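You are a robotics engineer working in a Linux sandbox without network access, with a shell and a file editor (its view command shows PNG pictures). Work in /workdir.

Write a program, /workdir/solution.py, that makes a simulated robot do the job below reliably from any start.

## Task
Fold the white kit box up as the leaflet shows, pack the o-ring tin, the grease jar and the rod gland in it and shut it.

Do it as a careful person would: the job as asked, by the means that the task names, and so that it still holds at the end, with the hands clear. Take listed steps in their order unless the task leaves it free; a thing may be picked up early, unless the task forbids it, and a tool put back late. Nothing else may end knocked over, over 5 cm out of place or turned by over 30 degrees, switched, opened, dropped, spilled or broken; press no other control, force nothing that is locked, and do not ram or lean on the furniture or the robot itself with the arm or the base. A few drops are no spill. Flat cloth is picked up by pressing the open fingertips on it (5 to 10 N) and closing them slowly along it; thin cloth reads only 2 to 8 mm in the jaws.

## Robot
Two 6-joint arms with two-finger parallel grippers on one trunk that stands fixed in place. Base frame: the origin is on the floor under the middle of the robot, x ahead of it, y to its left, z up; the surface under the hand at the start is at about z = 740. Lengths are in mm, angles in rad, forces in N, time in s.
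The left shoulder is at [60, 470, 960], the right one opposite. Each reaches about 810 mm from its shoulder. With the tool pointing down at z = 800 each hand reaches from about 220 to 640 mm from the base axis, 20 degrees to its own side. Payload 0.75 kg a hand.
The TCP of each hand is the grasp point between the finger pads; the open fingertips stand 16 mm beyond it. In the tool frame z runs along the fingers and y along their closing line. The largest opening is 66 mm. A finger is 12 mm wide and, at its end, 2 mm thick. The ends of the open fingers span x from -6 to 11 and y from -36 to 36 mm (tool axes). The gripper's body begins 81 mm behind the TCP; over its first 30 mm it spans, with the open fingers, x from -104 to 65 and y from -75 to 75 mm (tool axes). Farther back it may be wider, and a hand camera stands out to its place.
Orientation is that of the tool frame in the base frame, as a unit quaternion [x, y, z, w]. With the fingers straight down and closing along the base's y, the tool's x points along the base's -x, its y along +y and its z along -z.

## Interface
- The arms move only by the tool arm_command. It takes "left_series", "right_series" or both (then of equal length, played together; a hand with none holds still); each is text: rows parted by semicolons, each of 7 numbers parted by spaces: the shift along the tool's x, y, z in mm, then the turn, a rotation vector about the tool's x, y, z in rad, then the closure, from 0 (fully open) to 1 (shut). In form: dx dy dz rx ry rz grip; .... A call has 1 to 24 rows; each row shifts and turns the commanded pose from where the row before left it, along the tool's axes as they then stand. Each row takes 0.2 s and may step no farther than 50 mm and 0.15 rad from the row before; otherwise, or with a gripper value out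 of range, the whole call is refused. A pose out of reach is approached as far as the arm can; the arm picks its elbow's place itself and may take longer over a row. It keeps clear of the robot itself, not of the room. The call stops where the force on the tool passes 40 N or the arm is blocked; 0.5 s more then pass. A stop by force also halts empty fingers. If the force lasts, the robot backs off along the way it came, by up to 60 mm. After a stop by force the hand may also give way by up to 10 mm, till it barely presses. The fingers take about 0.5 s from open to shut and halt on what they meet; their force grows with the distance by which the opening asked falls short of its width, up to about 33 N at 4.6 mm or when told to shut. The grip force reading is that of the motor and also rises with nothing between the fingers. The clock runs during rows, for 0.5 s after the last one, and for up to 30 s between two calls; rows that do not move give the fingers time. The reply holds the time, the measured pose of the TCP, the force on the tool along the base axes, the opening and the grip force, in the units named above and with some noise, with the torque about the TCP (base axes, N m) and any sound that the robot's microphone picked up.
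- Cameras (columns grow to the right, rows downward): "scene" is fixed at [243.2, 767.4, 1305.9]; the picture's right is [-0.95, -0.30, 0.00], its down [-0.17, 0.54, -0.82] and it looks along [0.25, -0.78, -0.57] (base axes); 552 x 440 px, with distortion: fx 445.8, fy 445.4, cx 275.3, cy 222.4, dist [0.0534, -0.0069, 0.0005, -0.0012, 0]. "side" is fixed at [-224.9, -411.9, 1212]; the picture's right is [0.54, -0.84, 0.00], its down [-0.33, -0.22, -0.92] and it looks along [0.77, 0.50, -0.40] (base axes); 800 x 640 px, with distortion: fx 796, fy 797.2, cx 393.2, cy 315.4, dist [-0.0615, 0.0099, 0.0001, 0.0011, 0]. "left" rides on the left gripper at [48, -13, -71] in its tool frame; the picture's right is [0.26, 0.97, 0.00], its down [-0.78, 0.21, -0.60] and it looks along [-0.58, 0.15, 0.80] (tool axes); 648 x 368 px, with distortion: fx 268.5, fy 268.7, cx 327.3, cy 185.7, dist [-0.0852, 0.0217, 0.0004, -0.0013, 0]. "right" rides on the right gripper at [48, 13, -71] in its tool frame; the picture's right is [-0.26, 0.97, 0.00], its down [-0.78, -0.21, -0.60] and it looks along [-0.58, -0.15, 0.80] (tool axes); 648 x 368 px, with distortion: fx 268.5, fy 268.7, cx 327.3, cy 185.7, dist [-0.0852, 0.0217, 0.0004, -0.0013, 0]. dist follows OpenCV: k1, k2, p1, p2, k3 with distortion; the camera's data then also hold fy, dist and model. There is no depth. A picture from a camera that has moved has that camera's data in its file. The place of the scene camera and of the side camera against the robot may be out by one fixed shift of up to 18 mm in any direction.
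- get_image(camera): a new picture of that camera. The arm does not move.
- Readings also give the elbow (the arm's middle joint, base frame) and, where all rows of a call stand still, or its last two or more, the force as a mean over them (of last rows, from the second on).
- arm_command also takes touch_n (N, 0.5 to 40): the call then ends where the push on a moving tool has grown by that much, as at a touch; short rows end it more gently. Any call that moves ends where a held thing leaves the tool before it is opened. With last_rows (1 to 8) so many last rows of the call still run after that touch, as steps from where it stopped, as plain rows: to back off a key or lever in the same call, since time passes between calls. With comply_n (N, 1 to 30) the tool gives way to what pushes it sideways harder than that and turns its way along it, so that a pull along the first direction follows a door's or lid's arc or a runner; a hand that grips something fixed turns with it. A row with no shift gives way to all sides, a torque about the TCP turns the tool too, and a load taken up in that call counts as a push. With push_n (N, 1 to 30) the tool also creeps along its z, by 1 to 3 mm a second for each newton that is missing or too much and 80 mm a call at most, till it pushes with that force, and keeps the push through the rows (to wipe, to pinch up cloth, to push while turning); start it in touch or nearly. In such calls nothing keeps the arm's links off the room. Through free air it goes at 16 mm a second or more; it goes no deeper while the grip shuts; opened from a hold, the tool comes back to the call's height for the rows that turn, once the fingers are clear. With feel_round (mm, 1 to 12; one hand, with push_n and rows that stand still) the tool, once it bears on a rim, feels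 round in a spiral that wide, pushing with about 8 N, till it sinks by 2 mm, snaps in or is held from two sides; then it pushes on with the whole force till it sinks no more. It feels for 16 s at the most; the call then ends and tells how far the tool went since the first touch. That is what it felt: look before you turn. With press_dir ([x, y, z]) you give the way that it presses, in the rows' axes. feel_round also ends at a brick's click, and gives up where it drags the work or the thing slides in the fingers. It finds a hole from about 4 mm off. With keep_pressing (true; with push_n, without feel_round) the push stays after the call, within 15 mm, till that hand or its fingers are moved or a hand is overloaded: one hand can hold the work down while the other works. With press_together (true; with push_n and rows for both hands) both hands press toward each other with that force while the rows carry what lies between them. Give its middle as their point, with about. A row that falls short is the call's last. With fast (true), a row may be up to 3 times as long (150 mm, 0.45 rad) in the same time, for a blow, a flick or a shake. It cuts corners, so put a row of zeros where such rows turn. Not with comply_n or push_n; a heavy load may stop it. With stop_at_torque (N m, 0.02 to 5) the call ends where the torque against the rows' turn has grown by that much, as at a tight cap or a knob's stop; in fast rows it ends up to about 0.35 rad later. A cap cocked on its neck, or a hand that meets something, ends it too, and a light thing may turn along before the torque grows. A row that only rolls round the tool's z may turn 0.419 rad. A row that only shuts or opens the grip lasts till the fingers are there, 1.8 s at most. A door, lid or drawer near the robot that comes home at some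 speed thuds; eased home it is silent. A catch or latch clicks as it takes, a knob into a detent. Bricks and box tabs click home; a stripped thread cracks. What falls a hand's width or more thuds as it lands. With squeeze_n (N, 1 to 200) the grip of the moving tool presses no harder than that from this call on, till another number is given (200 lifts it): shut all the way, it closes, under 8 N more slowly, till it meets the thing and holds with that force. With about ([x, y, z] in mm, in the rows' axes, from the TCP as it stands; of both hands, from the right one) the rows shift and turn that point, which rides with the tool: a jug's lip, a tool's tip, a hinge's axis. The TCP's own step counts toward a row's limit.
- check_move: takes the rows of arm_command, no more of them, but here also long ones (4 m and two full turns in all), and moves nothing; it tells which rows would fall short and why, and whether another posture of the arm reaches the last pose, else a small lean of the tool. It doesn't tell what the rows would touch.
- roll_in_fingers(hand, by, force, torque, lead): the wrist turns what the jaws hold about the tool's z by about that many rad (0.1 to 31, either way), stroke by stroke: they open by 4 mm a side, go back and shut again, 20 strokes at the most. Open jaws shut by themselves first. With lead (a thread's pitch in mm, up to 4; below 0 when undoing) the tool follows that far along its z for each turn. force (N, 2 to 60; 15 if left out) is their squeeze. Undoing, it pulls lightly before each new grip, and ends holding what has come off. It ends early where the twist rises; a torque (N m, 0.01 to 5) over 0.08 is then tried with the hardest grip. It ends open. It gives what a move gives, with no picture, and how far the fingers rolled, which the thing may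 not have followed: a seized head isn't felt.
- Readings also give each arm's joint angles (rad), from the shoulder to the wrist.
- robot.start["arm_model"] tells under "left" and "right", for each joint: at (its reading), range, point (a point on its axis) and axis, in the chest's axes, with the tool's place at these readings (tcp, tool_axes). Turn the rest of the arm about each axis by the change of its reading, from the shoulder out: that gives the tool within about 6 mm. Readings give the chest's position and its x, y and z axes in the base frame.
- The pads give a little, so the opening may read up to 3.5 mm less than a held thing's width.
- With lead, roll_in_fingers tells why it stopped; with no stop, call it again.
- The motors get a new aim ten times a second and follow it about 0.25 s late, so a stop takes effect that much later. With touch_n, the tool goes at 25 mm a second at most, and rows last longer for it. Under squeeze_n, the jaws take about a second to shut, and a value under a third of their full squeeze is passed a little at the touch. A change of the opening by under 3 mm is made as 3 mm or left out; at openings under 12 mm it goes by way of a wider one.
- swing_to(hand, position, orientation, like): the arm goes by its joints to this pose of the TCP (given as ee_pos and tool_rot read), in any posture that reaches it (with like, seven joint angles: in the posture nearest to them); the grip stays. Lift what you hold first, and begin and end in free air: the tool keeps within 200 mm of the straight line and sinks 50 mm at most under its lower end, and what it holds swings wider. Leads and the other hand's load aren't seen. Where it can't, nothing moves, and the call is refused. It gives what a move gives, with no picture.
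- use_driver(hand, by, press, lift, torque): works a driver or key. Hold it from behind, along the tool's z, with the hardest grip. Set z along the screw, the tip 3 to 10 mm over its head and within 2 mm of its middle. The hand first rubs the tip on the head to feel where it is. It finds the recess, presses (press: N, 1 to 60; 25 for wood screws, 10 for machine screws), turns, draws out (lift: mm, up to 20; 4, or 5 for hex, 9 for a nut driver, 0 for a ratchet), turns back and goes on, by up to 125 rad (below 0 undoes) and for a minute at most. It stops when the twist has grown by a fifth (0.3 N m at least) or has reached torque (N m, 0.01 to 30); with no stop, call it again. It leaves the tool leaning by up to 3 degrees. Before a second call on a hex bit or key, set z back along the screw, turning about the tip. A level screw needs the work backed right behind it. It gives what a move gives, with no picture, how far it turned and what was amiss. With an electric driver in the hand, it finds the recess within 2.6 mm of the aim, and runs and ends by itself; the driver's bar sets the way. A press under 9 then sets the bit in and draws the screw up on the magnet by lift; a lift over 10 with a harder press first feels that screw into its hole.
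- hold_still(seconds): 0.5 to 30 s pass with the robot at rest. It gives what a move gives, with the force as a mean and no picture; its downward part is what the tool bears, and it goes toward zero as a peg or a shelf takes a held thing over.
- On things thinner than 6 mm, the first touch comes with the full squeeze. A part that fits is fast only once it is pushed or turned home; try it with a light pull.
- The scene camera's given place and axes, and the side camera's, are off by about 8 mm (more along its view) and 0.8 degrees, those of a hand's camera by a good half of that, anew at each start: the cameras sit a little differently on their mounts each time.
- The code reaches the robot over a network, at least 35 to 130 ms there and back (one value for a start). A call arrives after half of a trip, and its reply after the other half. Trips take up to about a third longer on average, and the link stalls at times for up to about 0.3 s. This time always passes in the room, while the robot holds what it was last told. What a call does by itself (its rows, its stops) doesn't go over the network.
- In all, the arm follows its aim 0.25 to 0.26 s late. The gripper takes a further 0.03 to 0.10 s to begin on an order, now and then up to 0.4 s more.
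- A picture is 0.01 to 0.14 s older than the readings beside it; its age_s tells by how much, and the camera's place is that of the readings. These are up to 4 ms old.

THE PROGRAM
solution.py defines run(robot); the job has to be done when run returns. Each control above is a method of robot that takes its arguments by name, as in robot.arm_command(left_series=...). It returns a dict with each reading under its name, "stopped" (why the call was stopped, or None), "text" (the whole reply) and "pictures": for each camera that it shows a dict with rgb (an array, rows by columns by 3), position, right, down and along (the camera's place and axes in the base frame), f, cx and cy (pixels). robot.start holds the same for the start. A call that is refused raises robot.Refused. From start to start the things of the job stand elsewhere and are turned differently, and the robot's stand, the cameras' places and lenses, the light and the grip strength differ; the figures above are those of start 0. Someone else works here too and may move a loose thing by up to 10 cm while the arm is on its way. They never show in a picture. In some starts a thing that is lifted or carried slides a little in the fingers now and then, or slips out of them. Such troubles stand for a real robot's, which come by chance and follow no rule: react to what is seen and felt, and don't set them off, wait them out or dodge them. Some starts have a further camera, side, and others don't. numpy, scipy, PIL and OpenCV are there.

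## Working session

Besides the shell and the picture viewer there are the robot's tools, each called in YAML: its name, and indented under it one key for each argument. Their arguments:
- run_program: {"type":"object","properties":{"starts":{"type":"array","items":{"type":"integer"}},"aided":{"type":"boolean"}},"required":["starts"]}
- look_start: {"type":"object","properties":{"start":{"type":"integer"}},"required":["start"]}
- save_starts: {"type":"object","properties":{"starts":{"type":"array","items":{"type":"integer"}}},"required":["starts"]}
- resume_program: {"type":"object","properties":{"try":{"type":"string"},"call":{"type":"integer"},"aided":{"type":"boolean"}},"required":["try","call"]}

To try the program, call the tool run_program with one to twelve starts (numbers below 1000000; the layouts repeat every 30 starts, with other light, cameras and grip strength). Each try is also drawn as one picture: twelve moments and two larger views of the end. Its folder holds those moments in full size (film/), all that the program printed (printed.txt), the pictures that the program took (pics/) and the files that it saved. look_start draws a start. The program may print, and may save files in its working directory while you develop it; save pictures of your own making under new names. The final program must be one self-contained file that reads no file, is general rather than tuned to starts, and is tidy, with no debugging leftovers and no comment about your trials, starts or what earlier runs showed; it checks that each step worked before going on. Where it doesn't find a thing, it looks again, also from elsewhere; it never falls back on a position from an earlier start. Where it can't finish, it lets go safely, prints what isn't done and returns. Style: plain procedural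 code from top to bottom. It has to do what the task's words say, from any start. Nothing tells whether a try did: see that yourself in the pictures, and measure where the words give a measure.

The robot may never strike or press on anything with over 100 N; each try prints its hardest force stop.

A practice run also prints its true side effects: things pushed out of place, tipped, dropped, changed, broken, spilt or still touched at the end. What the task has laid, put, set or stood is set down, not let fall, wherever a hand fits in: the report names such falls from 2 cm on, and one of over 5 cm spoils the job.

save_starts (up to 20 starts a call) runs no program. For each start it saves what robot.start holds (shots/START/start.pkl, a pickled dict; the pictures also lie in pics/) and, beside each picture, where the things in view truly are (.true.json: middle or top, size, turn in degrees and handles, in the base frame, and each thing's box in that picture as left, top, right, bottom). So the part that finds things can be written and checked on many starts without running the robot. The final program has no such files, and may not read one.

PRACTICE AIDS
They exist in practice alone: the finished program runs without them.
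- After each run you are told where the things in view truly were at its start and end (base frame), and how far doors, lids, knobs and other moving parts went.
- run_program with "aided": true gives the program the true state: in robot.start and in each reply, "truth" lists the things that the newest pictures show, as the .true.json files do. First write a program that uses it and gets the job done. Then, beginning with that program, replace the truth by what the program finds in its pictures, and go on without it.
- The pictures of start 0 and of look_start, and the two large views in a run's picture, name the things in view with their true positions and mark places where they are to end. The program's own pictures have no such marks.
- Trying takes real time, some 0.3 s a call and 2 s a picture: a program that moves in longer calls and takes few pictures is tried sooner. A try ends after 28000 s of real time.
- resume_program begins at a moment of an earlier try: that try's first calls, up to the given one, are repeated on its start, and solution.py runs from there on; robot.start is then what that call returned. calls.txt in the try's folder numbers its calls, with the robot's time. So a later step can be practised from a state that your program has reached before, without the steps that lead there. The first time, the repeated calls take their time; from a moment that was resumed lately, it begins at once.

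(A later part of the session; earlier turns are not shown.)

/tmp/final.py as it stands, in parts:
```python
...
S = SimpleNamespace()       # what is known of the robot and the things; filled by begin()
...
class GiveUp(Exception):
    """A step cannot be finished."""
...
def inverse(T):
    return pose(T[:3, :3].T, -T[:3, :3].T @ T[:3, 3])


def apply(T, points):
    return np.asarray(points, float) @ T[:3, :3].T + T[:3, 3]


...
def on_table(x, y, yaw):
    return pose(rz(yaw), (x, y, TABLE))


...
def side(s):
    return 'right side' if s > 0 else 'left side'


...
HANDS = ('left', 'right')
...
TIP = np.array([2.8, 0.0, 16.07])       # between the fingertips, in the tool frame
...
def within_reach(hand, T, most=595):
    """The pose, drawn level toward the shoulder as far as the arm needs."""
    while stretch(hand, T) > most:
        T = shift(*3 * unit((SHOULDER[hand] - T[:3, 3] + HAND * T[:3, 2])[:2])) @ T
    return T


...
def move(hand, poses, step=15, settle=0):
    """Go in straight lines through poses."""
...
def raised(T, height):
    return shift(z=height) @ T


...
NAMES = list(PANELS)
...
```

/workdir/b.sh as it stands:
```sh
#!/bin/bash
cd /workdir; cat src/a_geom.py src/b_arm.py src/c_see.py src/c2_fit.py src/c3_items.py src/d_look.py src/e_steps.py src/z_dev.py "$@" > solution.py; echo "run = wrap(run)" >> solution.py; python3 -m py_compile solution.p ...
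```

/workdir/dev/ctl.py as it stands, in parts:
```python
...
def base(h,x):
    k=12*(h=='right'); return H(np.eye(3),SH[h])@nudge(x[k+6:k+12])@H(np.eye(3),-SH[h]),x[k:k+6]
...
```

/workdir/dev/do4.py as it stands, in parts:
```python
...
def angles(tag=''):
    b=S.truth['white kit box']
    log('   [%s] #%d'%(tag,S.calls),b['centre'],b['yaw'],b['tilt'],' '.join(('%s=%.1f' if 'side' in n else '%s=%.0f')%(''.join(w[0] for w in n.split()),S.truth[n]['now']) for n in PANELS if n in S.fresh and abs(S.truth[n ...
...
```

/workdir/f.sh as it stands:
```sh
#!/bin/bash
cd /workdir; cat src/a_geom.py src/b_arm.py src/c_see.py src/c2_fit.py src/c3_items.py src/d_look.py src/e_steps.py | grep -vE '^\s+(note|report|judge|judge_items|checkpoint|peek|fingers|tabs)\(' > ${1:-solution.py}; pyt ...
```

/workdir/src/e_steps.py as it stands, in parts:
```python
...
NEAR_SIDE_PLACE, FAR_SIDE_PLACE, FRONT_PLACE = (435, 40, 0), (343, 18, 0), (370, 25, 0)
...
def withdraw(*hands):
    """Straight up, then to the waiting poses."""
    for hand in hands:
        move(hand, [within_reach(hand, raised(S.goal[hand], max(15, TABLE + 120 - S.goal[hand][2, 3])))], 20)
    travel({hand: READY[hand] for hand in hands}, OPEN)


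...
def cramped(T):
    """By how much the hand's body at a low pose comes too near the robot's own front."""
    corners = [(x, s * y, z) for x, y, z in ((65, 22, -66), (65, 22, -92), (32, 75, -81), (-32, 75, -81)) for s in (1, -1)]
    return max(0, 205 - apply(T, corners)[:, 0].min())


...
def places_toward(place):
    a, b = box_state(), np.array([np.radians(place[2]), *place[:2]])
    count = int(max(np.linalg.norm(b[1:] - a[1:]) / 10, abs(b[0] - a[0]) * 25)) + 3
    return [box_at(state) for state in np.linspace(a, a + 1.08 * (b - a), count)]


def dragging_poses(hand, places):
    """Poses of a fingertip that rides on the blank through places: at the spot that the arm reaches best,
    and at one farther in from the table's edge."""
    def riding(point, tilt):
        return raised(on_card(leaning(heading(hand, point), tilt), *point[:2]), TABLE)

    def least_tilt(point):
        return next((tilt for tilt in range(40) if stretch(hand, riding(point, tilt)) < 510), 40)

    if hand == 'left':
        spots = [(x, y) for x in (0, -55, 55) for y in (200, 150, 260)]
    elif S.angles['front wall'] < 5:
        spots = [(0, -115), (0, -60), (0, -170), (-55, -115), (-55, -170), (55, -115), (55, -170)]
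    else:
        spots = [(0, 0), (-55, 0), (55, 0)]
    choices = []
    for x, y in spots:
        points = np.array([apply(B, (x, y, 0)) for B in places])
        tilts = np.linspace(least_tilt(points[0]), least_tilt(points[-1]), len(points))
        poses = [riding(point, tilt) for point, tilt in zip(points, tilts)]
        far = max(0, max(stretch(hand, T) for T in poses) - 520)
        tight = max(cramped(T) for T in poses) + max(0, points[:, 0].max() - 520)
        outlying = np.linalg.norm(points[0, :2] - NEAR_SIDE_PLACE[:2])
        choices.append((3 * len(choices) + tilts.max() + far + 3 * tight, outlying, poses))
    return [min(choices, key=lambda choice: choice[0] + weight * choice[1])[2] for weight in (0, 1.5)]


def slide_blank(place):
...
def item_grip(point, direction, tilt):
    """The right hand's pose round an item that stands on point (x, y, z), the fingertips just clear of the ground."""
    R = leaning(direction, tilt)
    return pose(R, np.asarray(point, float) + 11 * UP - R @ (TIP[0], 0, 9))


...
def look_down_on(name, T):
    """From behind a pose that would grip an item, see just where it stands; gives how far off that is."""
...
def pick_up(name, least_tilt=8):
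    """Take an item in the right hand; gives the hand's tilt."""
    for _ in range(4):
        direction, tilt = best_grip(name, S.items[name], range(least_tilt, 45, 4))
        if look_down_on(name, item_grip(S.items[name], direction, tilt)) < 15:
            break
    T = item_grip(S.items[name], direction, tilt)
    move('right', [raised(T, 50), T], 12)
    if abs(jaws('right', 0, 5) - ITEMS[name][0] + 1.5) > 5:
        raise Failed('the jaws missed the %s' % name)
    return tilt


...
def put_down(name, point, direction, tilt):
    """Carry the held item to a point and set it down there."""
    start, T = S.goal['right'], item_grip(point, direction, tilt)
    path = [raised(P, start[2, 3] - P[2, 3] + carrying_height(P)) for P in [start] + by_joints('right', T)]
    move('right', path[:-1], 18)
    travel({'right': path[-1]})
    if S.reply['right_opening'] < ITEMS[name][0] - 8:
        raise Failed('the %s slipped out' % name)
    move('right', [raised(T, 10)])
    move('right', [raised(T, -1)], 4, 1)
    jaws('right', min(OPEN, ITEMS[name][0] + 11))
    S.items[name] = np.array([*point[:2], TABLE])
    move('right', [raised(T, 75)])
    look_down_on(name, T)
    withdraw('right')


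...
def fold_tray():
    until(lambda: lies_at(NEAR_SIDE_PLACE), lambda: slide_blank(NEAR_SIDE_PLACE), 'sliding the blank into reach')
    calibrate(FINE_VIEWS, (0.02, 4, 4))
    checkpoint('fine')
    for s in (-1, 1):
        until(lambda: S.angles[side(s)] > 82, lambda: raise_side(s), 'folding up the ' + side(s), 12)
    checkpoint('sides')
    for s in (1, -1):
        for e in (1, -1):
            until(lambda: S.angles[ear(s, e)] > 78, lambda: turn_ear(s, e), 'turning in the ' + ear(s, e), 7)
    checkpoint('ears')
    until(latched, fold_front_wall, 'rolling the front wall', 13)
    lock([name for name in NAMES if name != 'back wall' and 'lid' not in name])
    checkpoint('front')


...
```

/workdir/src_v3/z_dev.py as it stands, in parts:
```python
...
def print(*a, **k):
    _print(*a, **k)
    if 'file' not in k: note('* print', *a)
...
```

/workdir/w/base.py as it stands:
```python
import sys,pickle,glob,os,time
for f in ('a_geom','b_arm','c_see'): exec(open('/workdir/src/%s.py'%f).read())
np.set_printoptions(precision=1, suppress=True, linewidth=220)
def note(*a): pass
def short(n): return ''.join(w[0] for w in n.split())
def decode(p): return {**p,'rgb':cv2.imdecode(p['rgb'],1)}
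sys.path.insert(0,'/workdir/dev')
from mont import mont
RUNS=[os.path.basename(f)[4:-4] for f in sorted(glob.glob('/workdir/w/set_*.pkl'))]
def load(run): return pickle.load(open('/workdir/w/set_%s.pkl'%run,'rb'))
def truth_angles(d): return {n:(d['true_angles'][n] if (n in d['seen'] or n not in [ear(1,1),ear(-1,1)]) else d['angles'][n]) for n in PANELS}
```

```bash
cd /workdir && cat src/d_look.py src/c3_items.py; cat w/dp.py; cat src/z_dev.py
```

```text
# ---------------------------------------------------------------- looking

# Where the hands wait, with the box in view between their open fingers; and other poses to look from.
READY = {'left': pose(leaning(-80, 3, -15), (330, 320, 1050)), 'right': pose(leaning(58, 9, 25), (282, -210, 1005))}
ELSEWHERE = [{'left': pose(leaning(-70, 5, 0), (420, 290, 1040)), 'right': pose(leaning(62, 5, 0), (390, -190, 1040))},
             {'left': pose(leaning(-45, 0, -20), (290, 230, 1060)), 'right': pose(leaning(45, 0, 10), (290, -130, 1060))}]

# Views of the blank for calibration: a place over it (box frame), then the tool's swing, tilt and roll.
COARSE_VIEWS = [((-60, 0, 220), 0, 0, 0), ((-40, -40, 120), 0, 10, 45), ((0, 0, 130), 0, 30, -45)]
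FINE_VIEWS = [((-40, -40, 120), 0, 10, 45), ((0, 0, 110), 0, 40, 110), ((-20, 0, 150), 0, 10, 0),
              ((0, 30, 110), 0, 35, -110), ((-110, 0, 110), 40, 30, 0), ((-90, 100, 130), -20, -10, -30)]

# The right hand's views of the items: beside the box, over the box, and further round.
ITEM_VIEWS = [pose(leaning(20, -8, 10), (360, -240, 1030)), pose(leaning(60, -6, 0), (340, -70, 1000)),
              pose(leaning(10, -8, 0), (350, -380, 1030)), pose(leaning(30, -8, 0), (440, -230, 1030)),
              pose(leaning(50, -20, 0), (270, -220, 1030))]


def hand_view(hand):
    picture = take_picture(hand)
    fingers = finger_mask(picture, S.mount[hand], S.reply[hand + '_opening'])
    return as_view(picture, tool(hand) @ S.mount[hand], fingers)


def fixed_views():
    pictures = [take_picture(name) for name in S.robot.start['pictures'] if name not in HANDS]
    return [as_view(picture, camera_pose(picture), False) for picture in pictures]


def learn_from_blank(hand):
    """One Kalman step on the arms' errors and the blank's place, from a picture of the flat blank."""
    def camera(x):
        return inverse(box_at(x[24:])) @ tool(hand, x[:24]) @ S.mount[hand]

    view, x = hand_view(hand), np.r_[S.errors, box_state()]
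    blue = np.exp(view['logs'][..., 2]) - 8
    light, expected = blue / np.nanpercentile(blue, 89), camera(x)
    J = np.array([between(expected, camera(x + d)) / 1e-4 for d in np.eye(len(x)) * 1e-4]).T
    spread = J @ S.doubt @ J.T + np.diag([0.002] * 3 + [0.5] * 3) ** 2
    prior, wide = np.linalg.inv(spread), spread[0, 0] + spread[1, 1] > 0.025 ** 2
    starts = [expected, inverse(locate_box([view], S.box, S.angles)) @ view['camera']]
    fits = [fit_blank(view, light, start, prior, (20, 12, 8, 4, 3)[not wide:]) for start in starts[:1 + wide]]
    seen, information, count = max(fits, key=lambda fit: fit[2])
    surprise = between(expected, seen)
    if not wide:
        surprise = np.linalg.solve(information + prior * 1e-3, (information + prior) @ surprise)
    spread = spread + 2 * np.linalg.inv(information + prior * 1e-3)
    misfit = surprise @ np.linalg.solve(spread, surprise)
    note('calib', hand, count, surprise * (57.3, 57.3, 57.3, 1, 1, 1), 'chi %.1f' % misfit)
    if count < 40 or misfit > 60:
        return False
    aim = joints_for(hand, S.goal[hand])
    gain = S.doubt @ J.T @ np.linalg.inv(spread)
    x = x + gain @ surprise
    S.errors, S.box, S.doubt = x[:24], box_at(x[24:]), S.doubt - gain @ J @ S.doubt
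    S.goal[hand] = tool_at(hand, aim)
    return True


def calibrate(views, box_doubt):
    """Show the flat blank to each hand from several sides; whether most of the pictures fitted."""
    S.doubt[24:], S.doubt[:, 24:] = 0, 0
    S.doubt[24:, 24:] = np.diag(box_doubt) ** 2
    for hand, s in (('left', 1), ('right', -1)):
        fitted = 0
        for (x, y, z), swing, tilt, roll in views:
            point = apply(S.box, (x, y * s if y > 50 else y, z))
            point[0] = np.clip(point[0], 300, 480)
            R = leaning(heading(hand, point) + s * swing, tilt, s * roll)
            travel({hand: within_reach(hand, pose(R, point), 560)}, OPEN)
            fitted += learn_from_blank(hand)
        withdraw(hand)
        if fitted + learn_from_blank(hand) < 0.7 * len(views):
            return False
    return True


def survey():
    """Find the hand cameras' mounts and the flat blank, and calibrate the arms on it."""
    mounts = {hand: [fit_mount(hand, S.robot.start['pictures'][hand])] for hand in HANDS}
    for poses in (READY, *ELSEWHERE):
        travel(poses, OPEN)
        for hand in HANDS:
            mounts[hand].append(fit_mount(hand, take_picture(hand)))
            S.mount[hand] = max(mounts[hand], key=lambda fit: fit[1])[0]
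            note('mount', hand, [m[1] for m in mounts[hand]])
        views = [hand_view(hand) for hand in HANDS] + fixed_views()
        S.box = search_widely(views, on_table(390, 120, 0), S.angles)
        report('search')
        S.doubt = np.diag(np.r_[ARM_DOUBT, ARM_DOUBT, 0, 0, 0] ** 2)
        if calibrate(COARSE_VIEWS, (0.15, 60, 60)):
            return
        S.errors = np.zeros(24)
        for hand in HANDS:
            S.goal[hand] = tool(hand)
    raise GiveUp('finding the flat box')


def expect(name, angle):
    """Note the angle at which a crease should come to rest, for the next look to check."""
    S.angles[name] = angle
    S.unsure.add(name)


def lock(names):
    """Note that creases are held square from now on, so that looks need not fit them."""
    for name in names:
        S.angles[name] = S.seen[name] = 89.7
        S.locked.add(name)


def look():
    """Find the box and the angles of its creases; where the first pictures do not settle it, look from elsewhere too."""
    sprung = {name: max(S.seen[name], 0.62 * (S.angles[name] - 10)) for name in S.unsure}
    guesses, views = [S.angles, S.seen, {**S.angles, **sprung}] if S.unsure else [S.angles], []
    for poses in (None, *ELSEWHERE):
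        if poses:
            travel(poses, OPEN)
        views += [hand_view(hand) for hand in HANDS]
        box, angles, found = fit_box(views, S.box, guesses, S.unsure, S.locked)
        if found < 0.7:
            afar = fit_box(views, search_widely(views, S.box, S.seen), guesses, S.unsure, S.locked)
            box, angles, found = afar if afar[2] > found + 0.1 else (box, angles, found)
        judge(box, angles, found)
        if found > 0.8:
            break
    if poses:
        travel(READY, OPEN)
    if found < 0.6:
        raise GiveUp('finding the box')
    S.box, S.angles, S.seen, S.unsure = box, angles, dict(angles), set()


def glance(hand):
    """On the way down, make sure that the box still lies where it was seen."""
    views = [hand_view(hand)]
    fits = [refine_box(views, box, S.seen, {}, (7, 4, 3))[0] for box in (S.box, locate_box(views, S.box, S.seen))]
    stayed, moved = (support(views, box, S.seen)[0].sum() for box in fits)
    if np.linalg.norm(between(S.box, fits[int(moved > stayed + 20)])[3:]) > 12 and max(stayed, moved) > 15:
        raise Failed('the box has been moved')


def find_items(least_views=1):
    """Look with the right hand, from one place after another, till all the items are found."""
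    best, S.table_views = {name: (0, None) for name in ITEMS}, []
    for T in ITEM_VIEWS:
        travel({'right': T}, OPEN)
        S.table_views.append(hand_view('right'))
        for name in ITEMS:
            best[name] = max(best[name], spot_item(S.table_views[-1], name, (450, -150), 280), key=lambda fit: fit[0])
        if min(fit for fit, _ in best.values()) > 0.7 and len(S.table_views) >= least_views:
            break
    travel({'right': READY['right']})
    judge_items(best)
    for name, (fit, point) in best.items():
        if fit < 0.5:
            raise GiveUp('finding the ' + name)
        S.items[name] = point


def bare_table(item):
    """Points 10 mm apart, and how far round each the table has been seen as bare as it is round an item's place."""
    views = [from_above(view, (470, -220), 280, TABLE) for view in S.table_views]
    points, (redness, yellowness, darkness) = views[0][0], np.moveaxis([colours for _, colours in views], -1, 0)
    brown = np.where((redness > 0.03) & (darkness < 1), redness + yellowness, np.nan)
    usual = np.nanmedian(brown[:, np.linalg.norm(points - item, axis=2) < 100])
    bare = cv2.medianBlur((abs(brown - usual) < 0.2).any(0).astype(np.uint8), 5)
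    clearances = 2 * cv2.distanceTransform(np.pad(bare, 1), cv2.DIST_L2, 5)[1:-1, 1:-1]
    return points[::5, ::5].reshape(-1, 3), clearances[::5, ::5].ravel()


# ---------------------------------------------------------------- finding the items in pictures

def from_above(view, middle, half, z):
    """The table as seen from straight above in steps of 2 mm: the points, and their redness, yellowness and darkness."""
    x, y = np.mgrid[-half:half + 1:2, -half:half + 1:2]
    points = np.dstack([x + middle[0], y + middle[1], np.full(x.shape, z)])
    red, green, blue = look_up(view['logs'], project(view, view['camera'], points)).transpose(2, 0, 1)
    return points, np.dstack([red - green, green - blue, view['level'] - green])


def ring_mean(image, inner, outer):
    """For each point of a view from above, the mean over a ring round it."""
    r = np.hypot(*np.mgrid[-46:47:2, -46:47:2])
    ring = np.clip(np.minimum(r - inner, outer - r) / 3 + 0.5, 0, 1)
    return cv2.filter2D(np.nan_to_num(np.clip(image, 0, 1)), -1, ring / ring.sum(), borderType=cv2.BORDER_CONSTANT)


def painted(name, colours):
    """Where a view from above has the tin's yellow or the jar's green, with their labels filled in."""
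    redness, yellowness, darkness = colours.transpose(2, 0, 1)
    paint = (yellowness - 0.45) / 0.2 * (darkness < 1.3) if name == 'o-ring tin' else -redness / 0.3
    return cv2.morphologyEx(np.nan_to_num(paint), cv2.MORPH_CLOSE, cv2.getStructuringElement(cv2.MORPH_ELLIPSE, (15, 15)))


def spot_item(view, name, middle, half):
    """How well the best match for an item near a point fits (0 to 1), and where it is."""
    diameter, height, _ = ITEMS[name]
    (points, foot), (_, top) = (from_above(view, middle, half + 40, TABLE + z) for z in (0.2 * height, height))
    bore = (top[..., 2] - 0.7) / 0.5
    if name == 'rod gland':
        brass = np.minimum(1, 1.5 * ring_mean((top[..., 1] - 0.33) / 0.15, 12, 17))
        fit = (ring_mean(bore, -3, 10.5) - ring_mean(bore, 11.5, 17)) * brass
    else:
        paint, r = np.minimum(painted(name, foot), painted(name, top)), diameter / 2
        fit = ring_mean(paint, 0.5 * r, r) - ring_mean(paint, r + 1, r + 12)
        fit -= ring_mean(bore, -3, 16) * (name == 'o-ring tin')
    best = np.unravel_index(fit.argmax(), fit.shape)
    weight = np.maximum(0, fit - 0.8 * fit[best] + 1e-9) * (np.linalg.norm(points - points[best], axis=2) < 9)
    return fit[best], np.array([*np.tensordot(weight, points, 2)[:2] / (weight.sum() + 1e-12), TABLE])
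exec(open('/workdir/w/base.py').read())
for f in ('c2_fit','c3_items','d_look','e_steps'): exec(open('/workdir/src/%s.py'%f).read())
S.angles=dict.fromkeys(NAMES,0.0)
for a,b in (((338,15,1),FRONT_PLACE),((305,168,42),NEAR_SIDE_PLACE),((352,27,0),FAR_SIDE_PLACE),((437,48,1),FRONT_PLACE),((440,98,-15),NEAR_SIDE_PLACE),((300,60,-30),NEAR_SIDE_PLACE)):
    S.box=on_table(*a); pl=places_toward(b)
    for h in HANDS:
        print(a,h,[(apply(inverse(S.box)@P[0],TIP)[:2].round(),round(max(stretch(h,T) for T in P)),round(min(stretch(h,T) for T in P)),round(max(cramped(T) for T in P))) for P in dragging_poses(h,pl)])


# ================================================================ development hooks (not in the final program)
import os, pickle, time, traceback
np.set_printoptions(precision=1, suppress=True, linewidth=220)
D = SimpleNamespace(out=None, calls=0, log=[], truth={}, fresh=set(), data=[])
def note(*a): print('#%d' % D.calls, *a, file=D.out, flush=True)
def short(n): return ''.join(w[0] for w in n.split())
def take_truth(r):
    for t in r.get('truth') or []:
        n = t['name'].replace('white kit box ', ''); D.truth[n] = t; D.fresh.add(n)
    now = {t['name'].replace('white kit box ', ''): t for t in r.get('truth') or []}
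    for s in (1, -1):
        for e in (1, -1):
            if side(s) not in now and ear(s, e) in now and 'white kit box' in now:
                p = apply(inverse(true_box()), now[ear(s, e)]['pivot']); a = np.array(now[ear(s, e)]['axis']) @ true_box()[:3, :3]
                a = a * np.sign(a[0] * (p[0] - s * SIDE_X) + a[2] * (p[2] - 1.35))
                D.truth[side(s)] = dict(now=float(np.degrees(np.arctan2(a[2], s * a[0])))); D.fresh.add(side(s))
def true_box():
    b = D.truth['white kit box']; return on_table(*b['centre'][:2], b['yaw'])
def state(): return {k: v for k, v in vars(S).items() if k not in ('robot', 'reply', 'table_views')}
class Spy:
    def __init__(s, robot): s.r = robot; s.start = robot.start; s.Refused = robot.Refused
    def arm_command(s, **k):
        r = s.r.arm_command(**k); D.calls += 1
        D.data.append({a: v for a, v in r.items() if a not in ('pictures', 'truth', 'text')})
        extra = [l for l in r['text'].split('\n') if not l.startswith(('left_', 'right_', 'time_s', 'chest', 'left joints', 'right joints', 'truth', 'stops so far'))]
        if extra: note('>>', extra)
        return r
    def hold_still(s, **k): D.calls += 1; return s.r.hold_still(**k)
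    def get_image(s, camera):
        r = s.r.get_image(camera=camera); D.calls += 1; take_truth(r); p = dict(r['pictures'][camera])
        p['rgb'] = cv2.imencode('.png', p['rgb'])[1]
        D.log.append(dict(call=D.calls, tag=[f.name for f in traceback.extract_stack()[-6:-1]], cam=camera, pic=p, truth=r.get('truth'), S=pickle.dumps(state()),
                          reply={k: v for k, v in S.reply.items() if k not in ('pictures', 'truth', 'arm_model')}))
        return r
_play = play
def play(paths, yielding=False):
    who = [f.name for f in traceback.extract_stack()[-4:-1] if f.name not in ('work', 'until', '<lambda>')]
    try: _play(paths, yielding)
    finally:
        for h in paths:
            T, G, B = tool(h), S.goal[h], S.box if S.box is not None else np.eye(4)
            note('   ', '/'.join(who), h[0], 't=%.0f' % S.reply['time_s'], 'at', apply(inverse(B), T[:3, 3]), 'err', B[:3, :3].T @ (T[:3, 3] - G[:3, 3]), 'F', S.reply[h + '_wrist_force'], 'op', S.reply[h + '_opening'], 'd %d' % stretch(h, G))
def checkpoint(name):
    name += '2' * os.path.exists(name + '.pkl'); pickle.dump((state(), D.truth, D.calls), open(name + '.pkl', 'wb')); note('* saved', name)
def restore(path):
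    st, D.truth, D.calls = pickle.load(open(path, 'rb')); vars(S).update(st)
def report(tag=''):
    b = D.truth.get('white kit box')
    if b: note('* truth', tag, b['centre'], b['yaw'], b['tilt'], ' '.join('%s=%.0f' % (short(n), D.truth[n]['now']) for n in PANELS if n in D.fresh and abs(D.truth[n].get('now', 0)) > 1.5),
               ' '.join('%s(%.0f,%.0f,%.0f|%s)' % (n[0], *D.truth[n]['centre'], D.truth[n].get('tilt')) for n in ITEMS if n in D.fresh))
    D.fresh = set()
_print = print
def print(*a, **k):
    _print(*a, **k)
    if 'file' not in k: note('* print', *a)
def wrap(main):
    def run(robot):
        D.out = open('log.txt', 'w'); take_truth(robot.start); t0 = time.time()
        try: main(Spy(robot))
        except BaseException: note('* crash', traceback.format_exc()); raise
        finally:
            note('* end', 'sim %.0f real %.0f' % (S.reply['time_s'], time.time() - t0), time.ctime(t0))
            pickle.dump(D.log, open('log.pkl', 'wb')); pickle.dump(D.data, open('data.pkl', 'wb'))
    return run
def restore_at(run, call):
    L = [e for e in pickle.load(open('/workdir/runs/%s/log.pkl' % run, 'rb')) if e['call'] <= call]
    assert L[-1]['call'] == call
    vars(S).update(pickle.loads(L[-1]['S'])); D.calls = call; D.cams = ['scene']
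    for e in L[-3:]: take_truth(e)

def fingers(s, hand):
    take_picture(hand); B = true_box(); out = hand
    for h in (hand,):
        T = inverse(B) @ tool(h); w = S.reply[h + '_opening']
        P = np.array([min([apply(T, TIP + (x, u * w / 2, 0)) for x in (-4.9, 4.9)], key=lambda p: p[2]) for u in (1, -1)]); P = P[np.argsort(P[:, 0] * s)]
        out += ' [%.1f %.1f|%.1f %.1f] w%.1f g%.0f F%.0f' % (P[0, 0] * s - SIDE_X, P[0, 2], P[1, 0] * s - SIDE_X, P[1, 2], w, S.reply[h + '_grip_force'], np.linalg.norm(S.reply[h + '_wrist_force']))
    note('* lever', out, D.truth[side(s)]['now'])
def peek(cam='scene'):
    D.fresh = set(); take_picture(cam); report('peek')
def resume_from(run, call):
    restore_at(run, call); S.box = true_box()
    for e in pickle.load(open('/workdir/runs/%s/log.pkl' % run, 'rb')):
        if call - 3 < e['call'] <= call: take_truth(e)
    for n in PANELS:
        if n in D.fresh and n != 'floor': S.angles[n] = D.truth[n]['now']
def auto_resume(robot, pattern):
    """Find the picture call of an earlier run that this resume begins at, and restore the state that followed it."""
    import glob
    S.robot, S.reply = robot, robot.start; best = []
    for f in glob.glob('/workdir/runs/%s/log.pkl' % pattern):
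        for e in pickle.load(open(f, 'rb')):
            r = e['reply']; dt = robot.start['time_s'] - r['time_s']
            if -1 < dt < 40: best.append((sum(np.linalg.norm(np.subtract(r[h + '_ee_pos'], robot.start[h + '_ee_pos'])) for h in HANDS) + dt / 10 - e['call'] * 1e-6, f.split('/')[-2], e['call']))
    _, run, call = min(best); note('* from', run, call, _)
    resume_from(run, call); S.reply = robot.start

def tabs(tag):
    D.fresh = set(); take_picture('scene')
    if not all(n in D.fresh for n in FRONT_PANELS): take_picture('right')
    a = {n: D.truth[n]['now'] for n in FRONT_PANELS}
    T = inverse(true_box()) @ tool('right'); w = S.reply['right_opening']
    P = np.array([apply(T, TIP + (0, u * w / 2, 0))[1:] for u in (1, -1)]); P = P[np.argsort(-P[:, 0])]
    note('* tabs', tag, list(a.values()), 'tab', apply(panel_pose('inner wall', a), (0, -201.4, 1.35))[1:], 'op', w, S.reply['right_grip_force'], 'tips', P[0], P[1], S.clicks, 'box', true_box()[:2, 3])

def judge(box, angles, found):
    est = ' '.join('%s=%.0f' % (short(n), angles[n]) + ('(%.0f)' % D.truth[n]['now'] if n in D.fresh and abs(D.truth[n]['now'] - angles[n]) > 3 else '') for n in NAMES[1:]
                   if n in S.unsure or abs(angles[n] - S.seen[n]) > 4 or (n in D.fresh and abs(D.truth[n]['now'] - angles[n]) > 6))
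    off = 'off %.1f %.0f %.0f' % tuple(between(true_box(), box)[2:5] * (57.3, 1, 1)) if 'white kit box' in D.fresh else ''
    note('* look', '%.0f %.0f %.1f' % (box[0, 3], box[1, 3], np.degrees(np.arctan2(box[1, 0], box[0, 0]))), 'q%.2f' % found, off, est); D.fresh = set()
def judge_items(best):
    note('* items', *['%s%.2f(%.0f,%.0f)' % (n[0], f, *p[:2]) + ('e%.0f,%.0f' % tuple(p[:2] - D.truth[n]['centre'][:2]) if n in D.truth else '') for n, (f, p) in best.items() if p is not None])
_fingers, _tabs, _peek = fingers, tabs, peek
def fingers(s, hand): note('* lever', hand, S.reply[hand + '_opening'], S.reply[hand + '_grip_force'])
def tabs(tag): note('* tabs', tag, S.reply['right_opening'], S.reply['right_grip_force'], S.clicks, apply(inverse(S.box) @ tool('right'), TIP))
def peek(cam='scene'): pass
```

```bash
cd /workdir && cp -r src src_v4 && cp w/c3_b.py src/c3_items.py && python3 - <<'E'
import re
p='src/e_steps.py'; s=open(p).read()
s=s.replace("""        spots = [(x, y) for x in (0, -55, 55) for y in (200, 150, 260)]
""","""        spots = [(x, y) for x in (0, -55, 55) for y in (200, 150, 260)]
        spots += [(s * 125, 112) for s in (1, -1) if S.angles[side(s)] < 5]
""")
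s=s.replace("""    move('right', [raised(T, 75)])
    look_down_on(name, T)
    withdraw('right')""","""    move('right', [raised(T, 75)])
    withdraw('right')""")
s=s.replace("""    T = item_grip(S.items[name], direction, tilt)
    move('right', [raised(T, 50), T], 12)""","""    T = within_reach('right', item_grip(S.items[name], direction, tilt), 585)
    move('right', [raised(T, 50), T], 12)""")
s=s.replace("lambda: slide_blank(NEAR_SIDE_PLACE), 'sliding the blank into reach')","lambda: slide_blank(NEAR_SIDE_PLACE), 'sliding the blank into reach', 6)")
open(p,'w').write(s)
p='src/d_look.py'; s=open(p).read()
s=s.replace("if fit < 0.5:\n            raise GiveUp('finding the ' + name)","if fit < 0.52:\n            raise GiveUp('finding the ' + name)")
open(p,'w').write(s)
E
diff src_v4/e_steps.py src/e_steps.py; python3 w/dp.py; grep -h "slide_blank\|>>\|\* print\|\* look" runs/093*108*/log.txt | head -40; ls runs | tail -10
```

```text
148a149
>         spots += [(s * 125, 112) for s in (1, -1) if S.angles[side(s)] < 5]
645c646
<     T = item_grip(S.items[name], direction, tilt)
---
>     T = within_reach('right', item_grip(S.items[name], direction, tilt), 585)
671d671
<     look_down_on(name, T)
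848c848
<     until(lambda: lies_at(NEAR_SIDE_PLACE), lambda: slide_blank(NEAR_SIDE_PLACE), 'sliding the blank into reach')
---
>     until(lambda: lies_at(NEAR_SIDE_PLACE), lambda: slide_blank(NEAR_SIDE_PLACE), 'sliding the blank into reach', 6)
(338, 15, 1) left [(array([  0., 200.]), 400, 377, 0), (array([125., 112.]), 507, 507, 0)]
(338, 15, 1) right [(array([  -0., -115.]), 495, 467, 0), (array([  0., -60.]), 509, 507, 0)]
(305, 168, 42) left [(array([ 55., 150.]), 509, 244, 30), (array([ 55., 150.]), 509, 244, 30)]
(305, 168, 42) right [(array([ -55., -170.]), 507, 465, 0), (array([   0., -170.]), 508, 492, 0)]
(352, 27, 0) left [(array([  0., 200.]), 383, 382, 0), (array([125., 112.]), 509, 507, 0)]
(352, 27, 0) right [(array([   0., -115.]), 484, 470, 0), (array([ -0., -60.]), 510, 507, 0)]
(437, 48, 1) left [(array([ -0., 200.]), 437, 395, 0), (array([ -0., 150.]), 466, 428, 0)]
(437, 48, 1) right [(array([  -0., -170.]), 507, 447, 0), (array([  0., -60.]), 510, 508, 0)]
(440, 98, -15) left [(array([  0., 200.]), 470, 441, 0), (array([  0., 150.]), 479, 471, 0)]
(440, 98, -15) right [(array([   0., -170.]), 509, 506, 0), (array([  0., -60.]), 510, 507, 0)]
(300, 60, -30) left [(array([  0., 200.]), 446, 417, 0), (array([ 55., 150.]), 508, 478, 0)]
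(300, 60, -30) right [(array([  55., -115.]), 508, 466, 0), (array([  55., -115.]), 508, 466, 0)]
#72 * print making room for the blank: the rod gland is not where it should be; trying again
#114 * look 304 166 41.8 q0.80 off -0.2 6 -7 
#118     slide_blank/hold_down r t=186 at [ -58.3 -169.9   21.2] err [-1.4  0.6  0.9] F [1.9, 4.4, 18.2] op 0.0 d 508
#122 >> ["left hand out of reach, approached as far as the arm can: row 3 (row 3: the arm would meet the robot's body; short by 4.0 mm and 0.0 rad)"]
#122     slide_blank/hold_down l t=192 at [ 53.9 149.   21.9] err [0. 0. 0.] F [3.9, -0.3, 6.9] op 0.0 d 242
#122 * print sliding the blank into reach: a pose is out of reach; trying again
#131 * look 305 169 42.2 q0.82 off -0.8 5 -7 
#135     slide_blank/hold_down r t=211 at [ -57.3 -170.5   21.1] err [-0.1  0.   0.8] F [-2.3, -2.3, 17.4] op 0.0 d 508
#139 >> ["left hand out of reach, approached as far as the arm can: row 3 (row 3: the arm would meet the robot's body; short by 3.0 mm and 0.0 rad)"]
#139     slide_blank/hold_down l t=217 at [ 53.9 148.4  22.4] err [0. 0. 0.] F [2.6, 0.1, 6.9] op 0.0 d 241
#139 * print sliding the blank into reach: a pose is out of reach; trying again
#148 * look 305 170 42.5 q0.80 off -0.5 6 -7 
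#152     slide_blank/hold_down r t=236 at [ -59.8 -171.1   21.2] err [-2.3 -0.5  0.8] F [2.3, 4.0, 16.9] op 0.0 d 506
#156     slide_blank/hold_down l t=243 at [ 52.9 146.7  21.9] err [-2.5 -0.5  3.1] F [1.2, -2.2, 7.8] op 0.0 d 241
#157     slide_blank/hold_down l t=244 at [ 52.9 147.   21.7] err [-2.5 -0.2  4.5] F [2.0, -3.1, 8.2] op 0.0 d 241
#158     slide_blank/hold_down l t=245 at [ 52.9 147.3  21.7] err [-2.4  0.1  5.9] F [1.4, -1.4, 7.0] op 0.0 d 241
#159     slide_blank/hold_down l t=246 at [ 52.8 147.5  21.7] err [-2.6  0.3  7.5] F [2.1, -0.8, 6.4] op 0.0 d 241
#160     slide_blank r t=252 at [-150.6 -276.6   19.8] err [-2.1  0.5  1. ] F [-11.5, -12.2, 5.6] op 0.0 d 465
#160     slide_blank l t=252 at [ 154.4 -133.6   17. ] err [-0.8  0.5  1.8] F [-0.6, 2.6, 5.4] op 0.0 d 509
#161     slide_blank/withdraw/move l t=254 at [ 58.  145.7 133.3] err [ 2.5 -4.  13.3] F [-2.0, 0.3, -9.4] op 0.0 d 518
#162     slide_blank/withdraw/move r t=256 at [ -51.9 -167.2  120.6] err [1.3 0.7 0.6] F [-1.2, -0.6, -8.4] op 0.0 d 475
#163     slide_blank/withdraw/travel l t=259 at [-131.7  279.8  321.6] err [ 0.7 -3.2 11.6] F [11.8, -9.0, 4.5] op 66.0 d 418
#163     slide_blank/withdraw/travel r t=259 at [-147.2 -250.3  266.1] err [ 1.7 -1.4  1.1] F [8.2, 9.6, 2.0] op 66.0 d 394
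#165 * look 333 62 34.3 q0.86 off -0.7 5 -6 
#169     slide_blank/hold_down r t=267 at [ -54.6 -114.4   19.5] err [-2.2 -0.3  0.8] F [0.4, 0.3, 20.3] op 0.0 d 503
#173     slide_blank/hold_down l t=274 at [ 56.1 148.6  18.6] err [ 0.6  1.4 -0.2] F [0.0, 0.5, 16.2] op 0.0 d 346
#174     slide_blank r t=278 at [ -34.1 -144.6   19.5] err [-0.9 -4.4  0.5] F [-11.4, -17.2, 16.3] op 0.0 d 509
#174     slide_blank l t=278 at [212.1   4.7  19.7] err [-0.3  1.5  0.2] F [-16.1, 10.7, 12.5] op 0.0 d 508
#175     slide_blank/withdraw/move l t=280 at [ 54.1 151.1 117. ] err [-1.9  1.6 -3. ] F [-0.7, 0.9, -9.3] op 0.0 d 518
#176     slide_blank/withdraw/move r t=282 at [ -52.1 -113.8  121.2] err [ 1.4 -0.9  1.2] F [1.2, 1.7, -7.1] op 0.0 d 519
#177     slide_blank/withdraw/travel l t=286 at [-125.5  275.8  307.1] err [ 1.  -0.3 -2.9] F [12.6, -8.0, 3.3] op 66.0 d 418
#177     slide_blank/withdraw/travel r t=286 at [-150.9 -255.6  265.5] err [-1.8  0.   0.5] F [7.1, 10.7, 2.9] op 66.0 d 394
#179 * look 431 44 7.1 q0.97 off -0.9 7 -3 
#179 * print Not done: sliding the blank into reach, and the steps after it.
092_start82
092_start84
093_start108
093_start168
093_start198
093_start60
093_start61
093_start62
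093_start65
093_start66
```

```bash
cd /workdir && python3 - <<'E'
p='src/e_steps.py'; s=open(p).read()
s=s.replace("""        spots = [(x, y) for x in (0, -55, 55) for y in (200, 150, 260)]
        spots += [(s * 125, 112) for s in (1, -1) if S.angles[side(s)] < 5]
""","""        spots = [(x, y) for x in (0, -55, 55) for y in (200, 150, 260)]
        spots += [(65, 100), (-65, 100)] * (S.angles[side(-1)] < 5)
""")
open(p,'w').write(s)
E
python3 w/dp.py; cat > w/dp2.py <<'E'
exec(open('/workdir/w/base.py').read())
for f in ('c2_fit','c3_items','d_look','e_steps'): exec(open('/workdir/src/%s.py'%f).read())
import json,glob
S.angles=dict.fromkeys(NAMES,0.0)
for k in range(30):
    try: t=json.load(open(glob.glob('/workdir/shots/%d/pics/*scene.true.json'%k)[0]))
    except Exception as e: print(k,e); continue
    t=t if isinstance(t,list) else t.get('things',t)
    b=[x for x in t if x['name']=='white kit box'][0]
    a=(*b['centre'][:2],b['yaw'])
    S.box=on_table(*a); pl=places_toward(NEAR_SIDE_PLACE)
    print(k,a,len(pl),[[(tuple(apply(inverse(S.box)@P[0],TIP)[:2].round().astype(int).tolist()),round(max(cramped(T) for T in P))) for P in dragging_poses(h,pl)] for h in HANDS])
E
python3 w/dp2.py
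```

```text
(338, 15, 1) left [(array([  0., 200.]), 400, 377, 0), (array([ 65., 100.]), 506, 494, 0)]
(338, 15, 1) right [(array([  -0., -115.]), 495, 467, 0), (array([  0., -60.]), 509, 507, 0)]
(305, 168, 42) left [(array([ 65., 100.]), 508, 295, 0), (array([ 65., 100.]), 508, 295, 0)]
(305, 168, 42) right [(array([ -55., -170.]), 507, 465, 0), (array([   0., -170.]), 508, 492, 0)]
(352, 27, 0) left [(array([  0., 200.]), 383, 382, 0), (array([ 65., 100.]), 498, 498, 0)]
(352, 27, 0) right [(array([   0., -115.]), 484, 470, 0), (array([ -0., -60.]), 510, 507, 0)]
(437, 48, 1) left [(array([ -0., 200.]), 437, 395, 0), (array([-65., 100.]), 451, 424, 0)]
(437, 48, 1) right [(array([  -0., -170.]), 507, 447, 0), (array([  0., -60.]), 510, 508, 0)]
(440, 98, -15) left [(array([  0., 200.]), 470, 441, 0), (array([-65., 100.]), 458, 432, 0)]
(440, 98, -15) right [(array([   0., -170.]), 509, 506, 0), (array([  0., -60.]), 510, 507, 0)]
(300, 60, -30) left [(array([  0., 200.]), 446, 417, 0), (array([ 65., 100.]), 509, 499, 0)]
(300, 60, -30) right [(array([  55., -115.]), 508, 466, 0), (array([  55., -115.]), 508, 466, 0)]
0 (455.0, 49.0, 8.0) 6 [[((0, 200), 0), ((-65, 100), 0)], [((-55, -170), 0), ((0, -60), 0)]]
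1 (406.0, 84.0, -5.0) 8 [[((0, 200), 0), ((65, 100), 0)], [((0, -170), 0), ((0, -60), 0)]]
2 (327.0, 68.0, -17.0) 14 [[((0, 200), 0), ((65, 100), 0)], [((0, -115), 0), ((0, -60), 0)]]
3 (405.0, 93.0, 8.0) 9 [[((0, 200), 0), ((65, 100), 0)], [((-55, -170), 0), ((0, -60), 0)]]
4 (440.0, 98.0, -15.0) 9 [[((0, 200), 0), ((-65, 100), 0)], [((0, -170), 0), ((0, -60), 0)]]
5 (413.0, 46.0, -23.0) 13 [[((0, 200), 0), ((65, 100), 0)], [((0, -170), 0), ((0, -60), 0)]]
6 (455.0, 185.0, 11.0) 17 [[((0, 200), 0), ((-65, 100), 0)], [((-55, -170), 0), ((-55, -115), 0)]]
7 (401.0, 111.0, -1.0) 10 [[((0, 200), 0), ((65, 100), 0)], [((-55, -170), 0), ((0, -60), 0)]]
8 (415.0, 178.0, -48.0) 23 [[((-55, 150), 0), ((65, 100), 0)], [((55, -170), 0), ((55, -115), 0)]]
9 (426.0, 88.0, 15.0) 9 [[((0, 200), 0), ((-65, 100), 0)], [((-55, -170), 0), ((0, -60), 0)]]
10 (455.0, 169.0, -21.0) 16 [[((0, 150), 0), ((-65, 100), 0)], [((0, -170), 0), ((0, -115), 0)]]
11 (411.0, 10.0, 0.0) 6 [[((0, 200), 0), ((65, 100), 0)], [((0, -170), 0), ((0, -60), 0)]]
12 (435.0, 21.0, -9.0) 6 [[((0, 200), 0), ((-65, 100), 0)], [((0, -170), 0), ((0, -60), 0)]]
13 (418.0, 53.0, -11.0) 7 [[((0, 200), 0), ((65, 100), 0)], [((0, -170), 0), ((0, -60), 0)]]
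14 (394.0, 176.0, 2.0) 17 [[((0, 200), 0), ((65, 100), 0)], [((-55, -170), 0), ((0, -115), 0)]]
15 (351.0, 105.0, 29.0) 15 [[((0, 150), 1), ((65, 100), 0)], [((-55, -170), 0), ((55, -115), 0)]]
16 (473.0, 92.0, -23.0) 13 [[((-55, 200), 0), ((-65, 100), 0)], [((0, -170), 0), ((0, -60), 0)]]
17 (440.0, 103.0, -9.0) 9 [[((0, 200), 0), ((-65, 100), 0)], [((-55, -170), 0), ((0, -60), 0)]]
18 (295.0, 168.0, 42.0) 21 [[((65, 100), 0), ((65, 100), 0)], [((-55, -170), 0), ((0, -170), 0)]]
19 (392.0, 64.0, 39.0) 20 [[((0, 150), 0), ((65, 100), 0)], [((-55, -115), 0), ((0, -60), 0)]]
20 (432.0, 236.0, 22.0) 22 [[((0, 200), 0), ((-65, 100), 0)], [((-55, -170), 0), ((-55, -170), 0)]]
21 (454.0, 95.0, -18.0) 10 [[((0, 200), 0), ((-65, 100), 0)], [((0, -170), 0), ((0, -60), 0)]]
22 (351.0, 107.0, -10.0) 13 [[((0, 200), 0), ((65, 100), 0)], [((0, -170), 0), ((55, -115), 0)]]
23 (355.0, 124.0, 0.0) 14 [[((0, 200), 0), ((65, 100), 0)], [((0, -170), 0), ((55, -115), 0)]]
24 (445.0, 60.0, -14.0) 9 [[((0, 200), 0), ((-65, 100), 0)], [((0, -170), 0), ((0, -60), 0)]]
25 (457.0, 94.0, -10.0) 8 [[((0, 200), 0), ((-65, 100), 0)], [((-55, -170), 0), ((0, -60), 0)]]
26 (388.0, 42.0, -6.0) 7 [[((0, 200), 0), ((65, 100), 0)], [((0, -170), 0), ((0, -60), 0)]]
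27 (435.0, 185.0, 23.0) 17 [[((0, 200), 0), ((-65, 100), 0)], [((-55, -170), 0), ((-55, -115), 0)]]
28 (376.0, 179.0, -16.0) 18 [[((0, 200), 0), ((65, 100), 0)], [((0, -170), 0), ((55, -115), 0)]]
29 (446.0, 116.0, 23.0) 13 [[((0, 200), 0), ((-65, 100), 0)], [((-55, -170), 0), ((-55, -115), 0)]]
```

```bash
cd /workdir && ./b.sh
```

```text
(no output)
```

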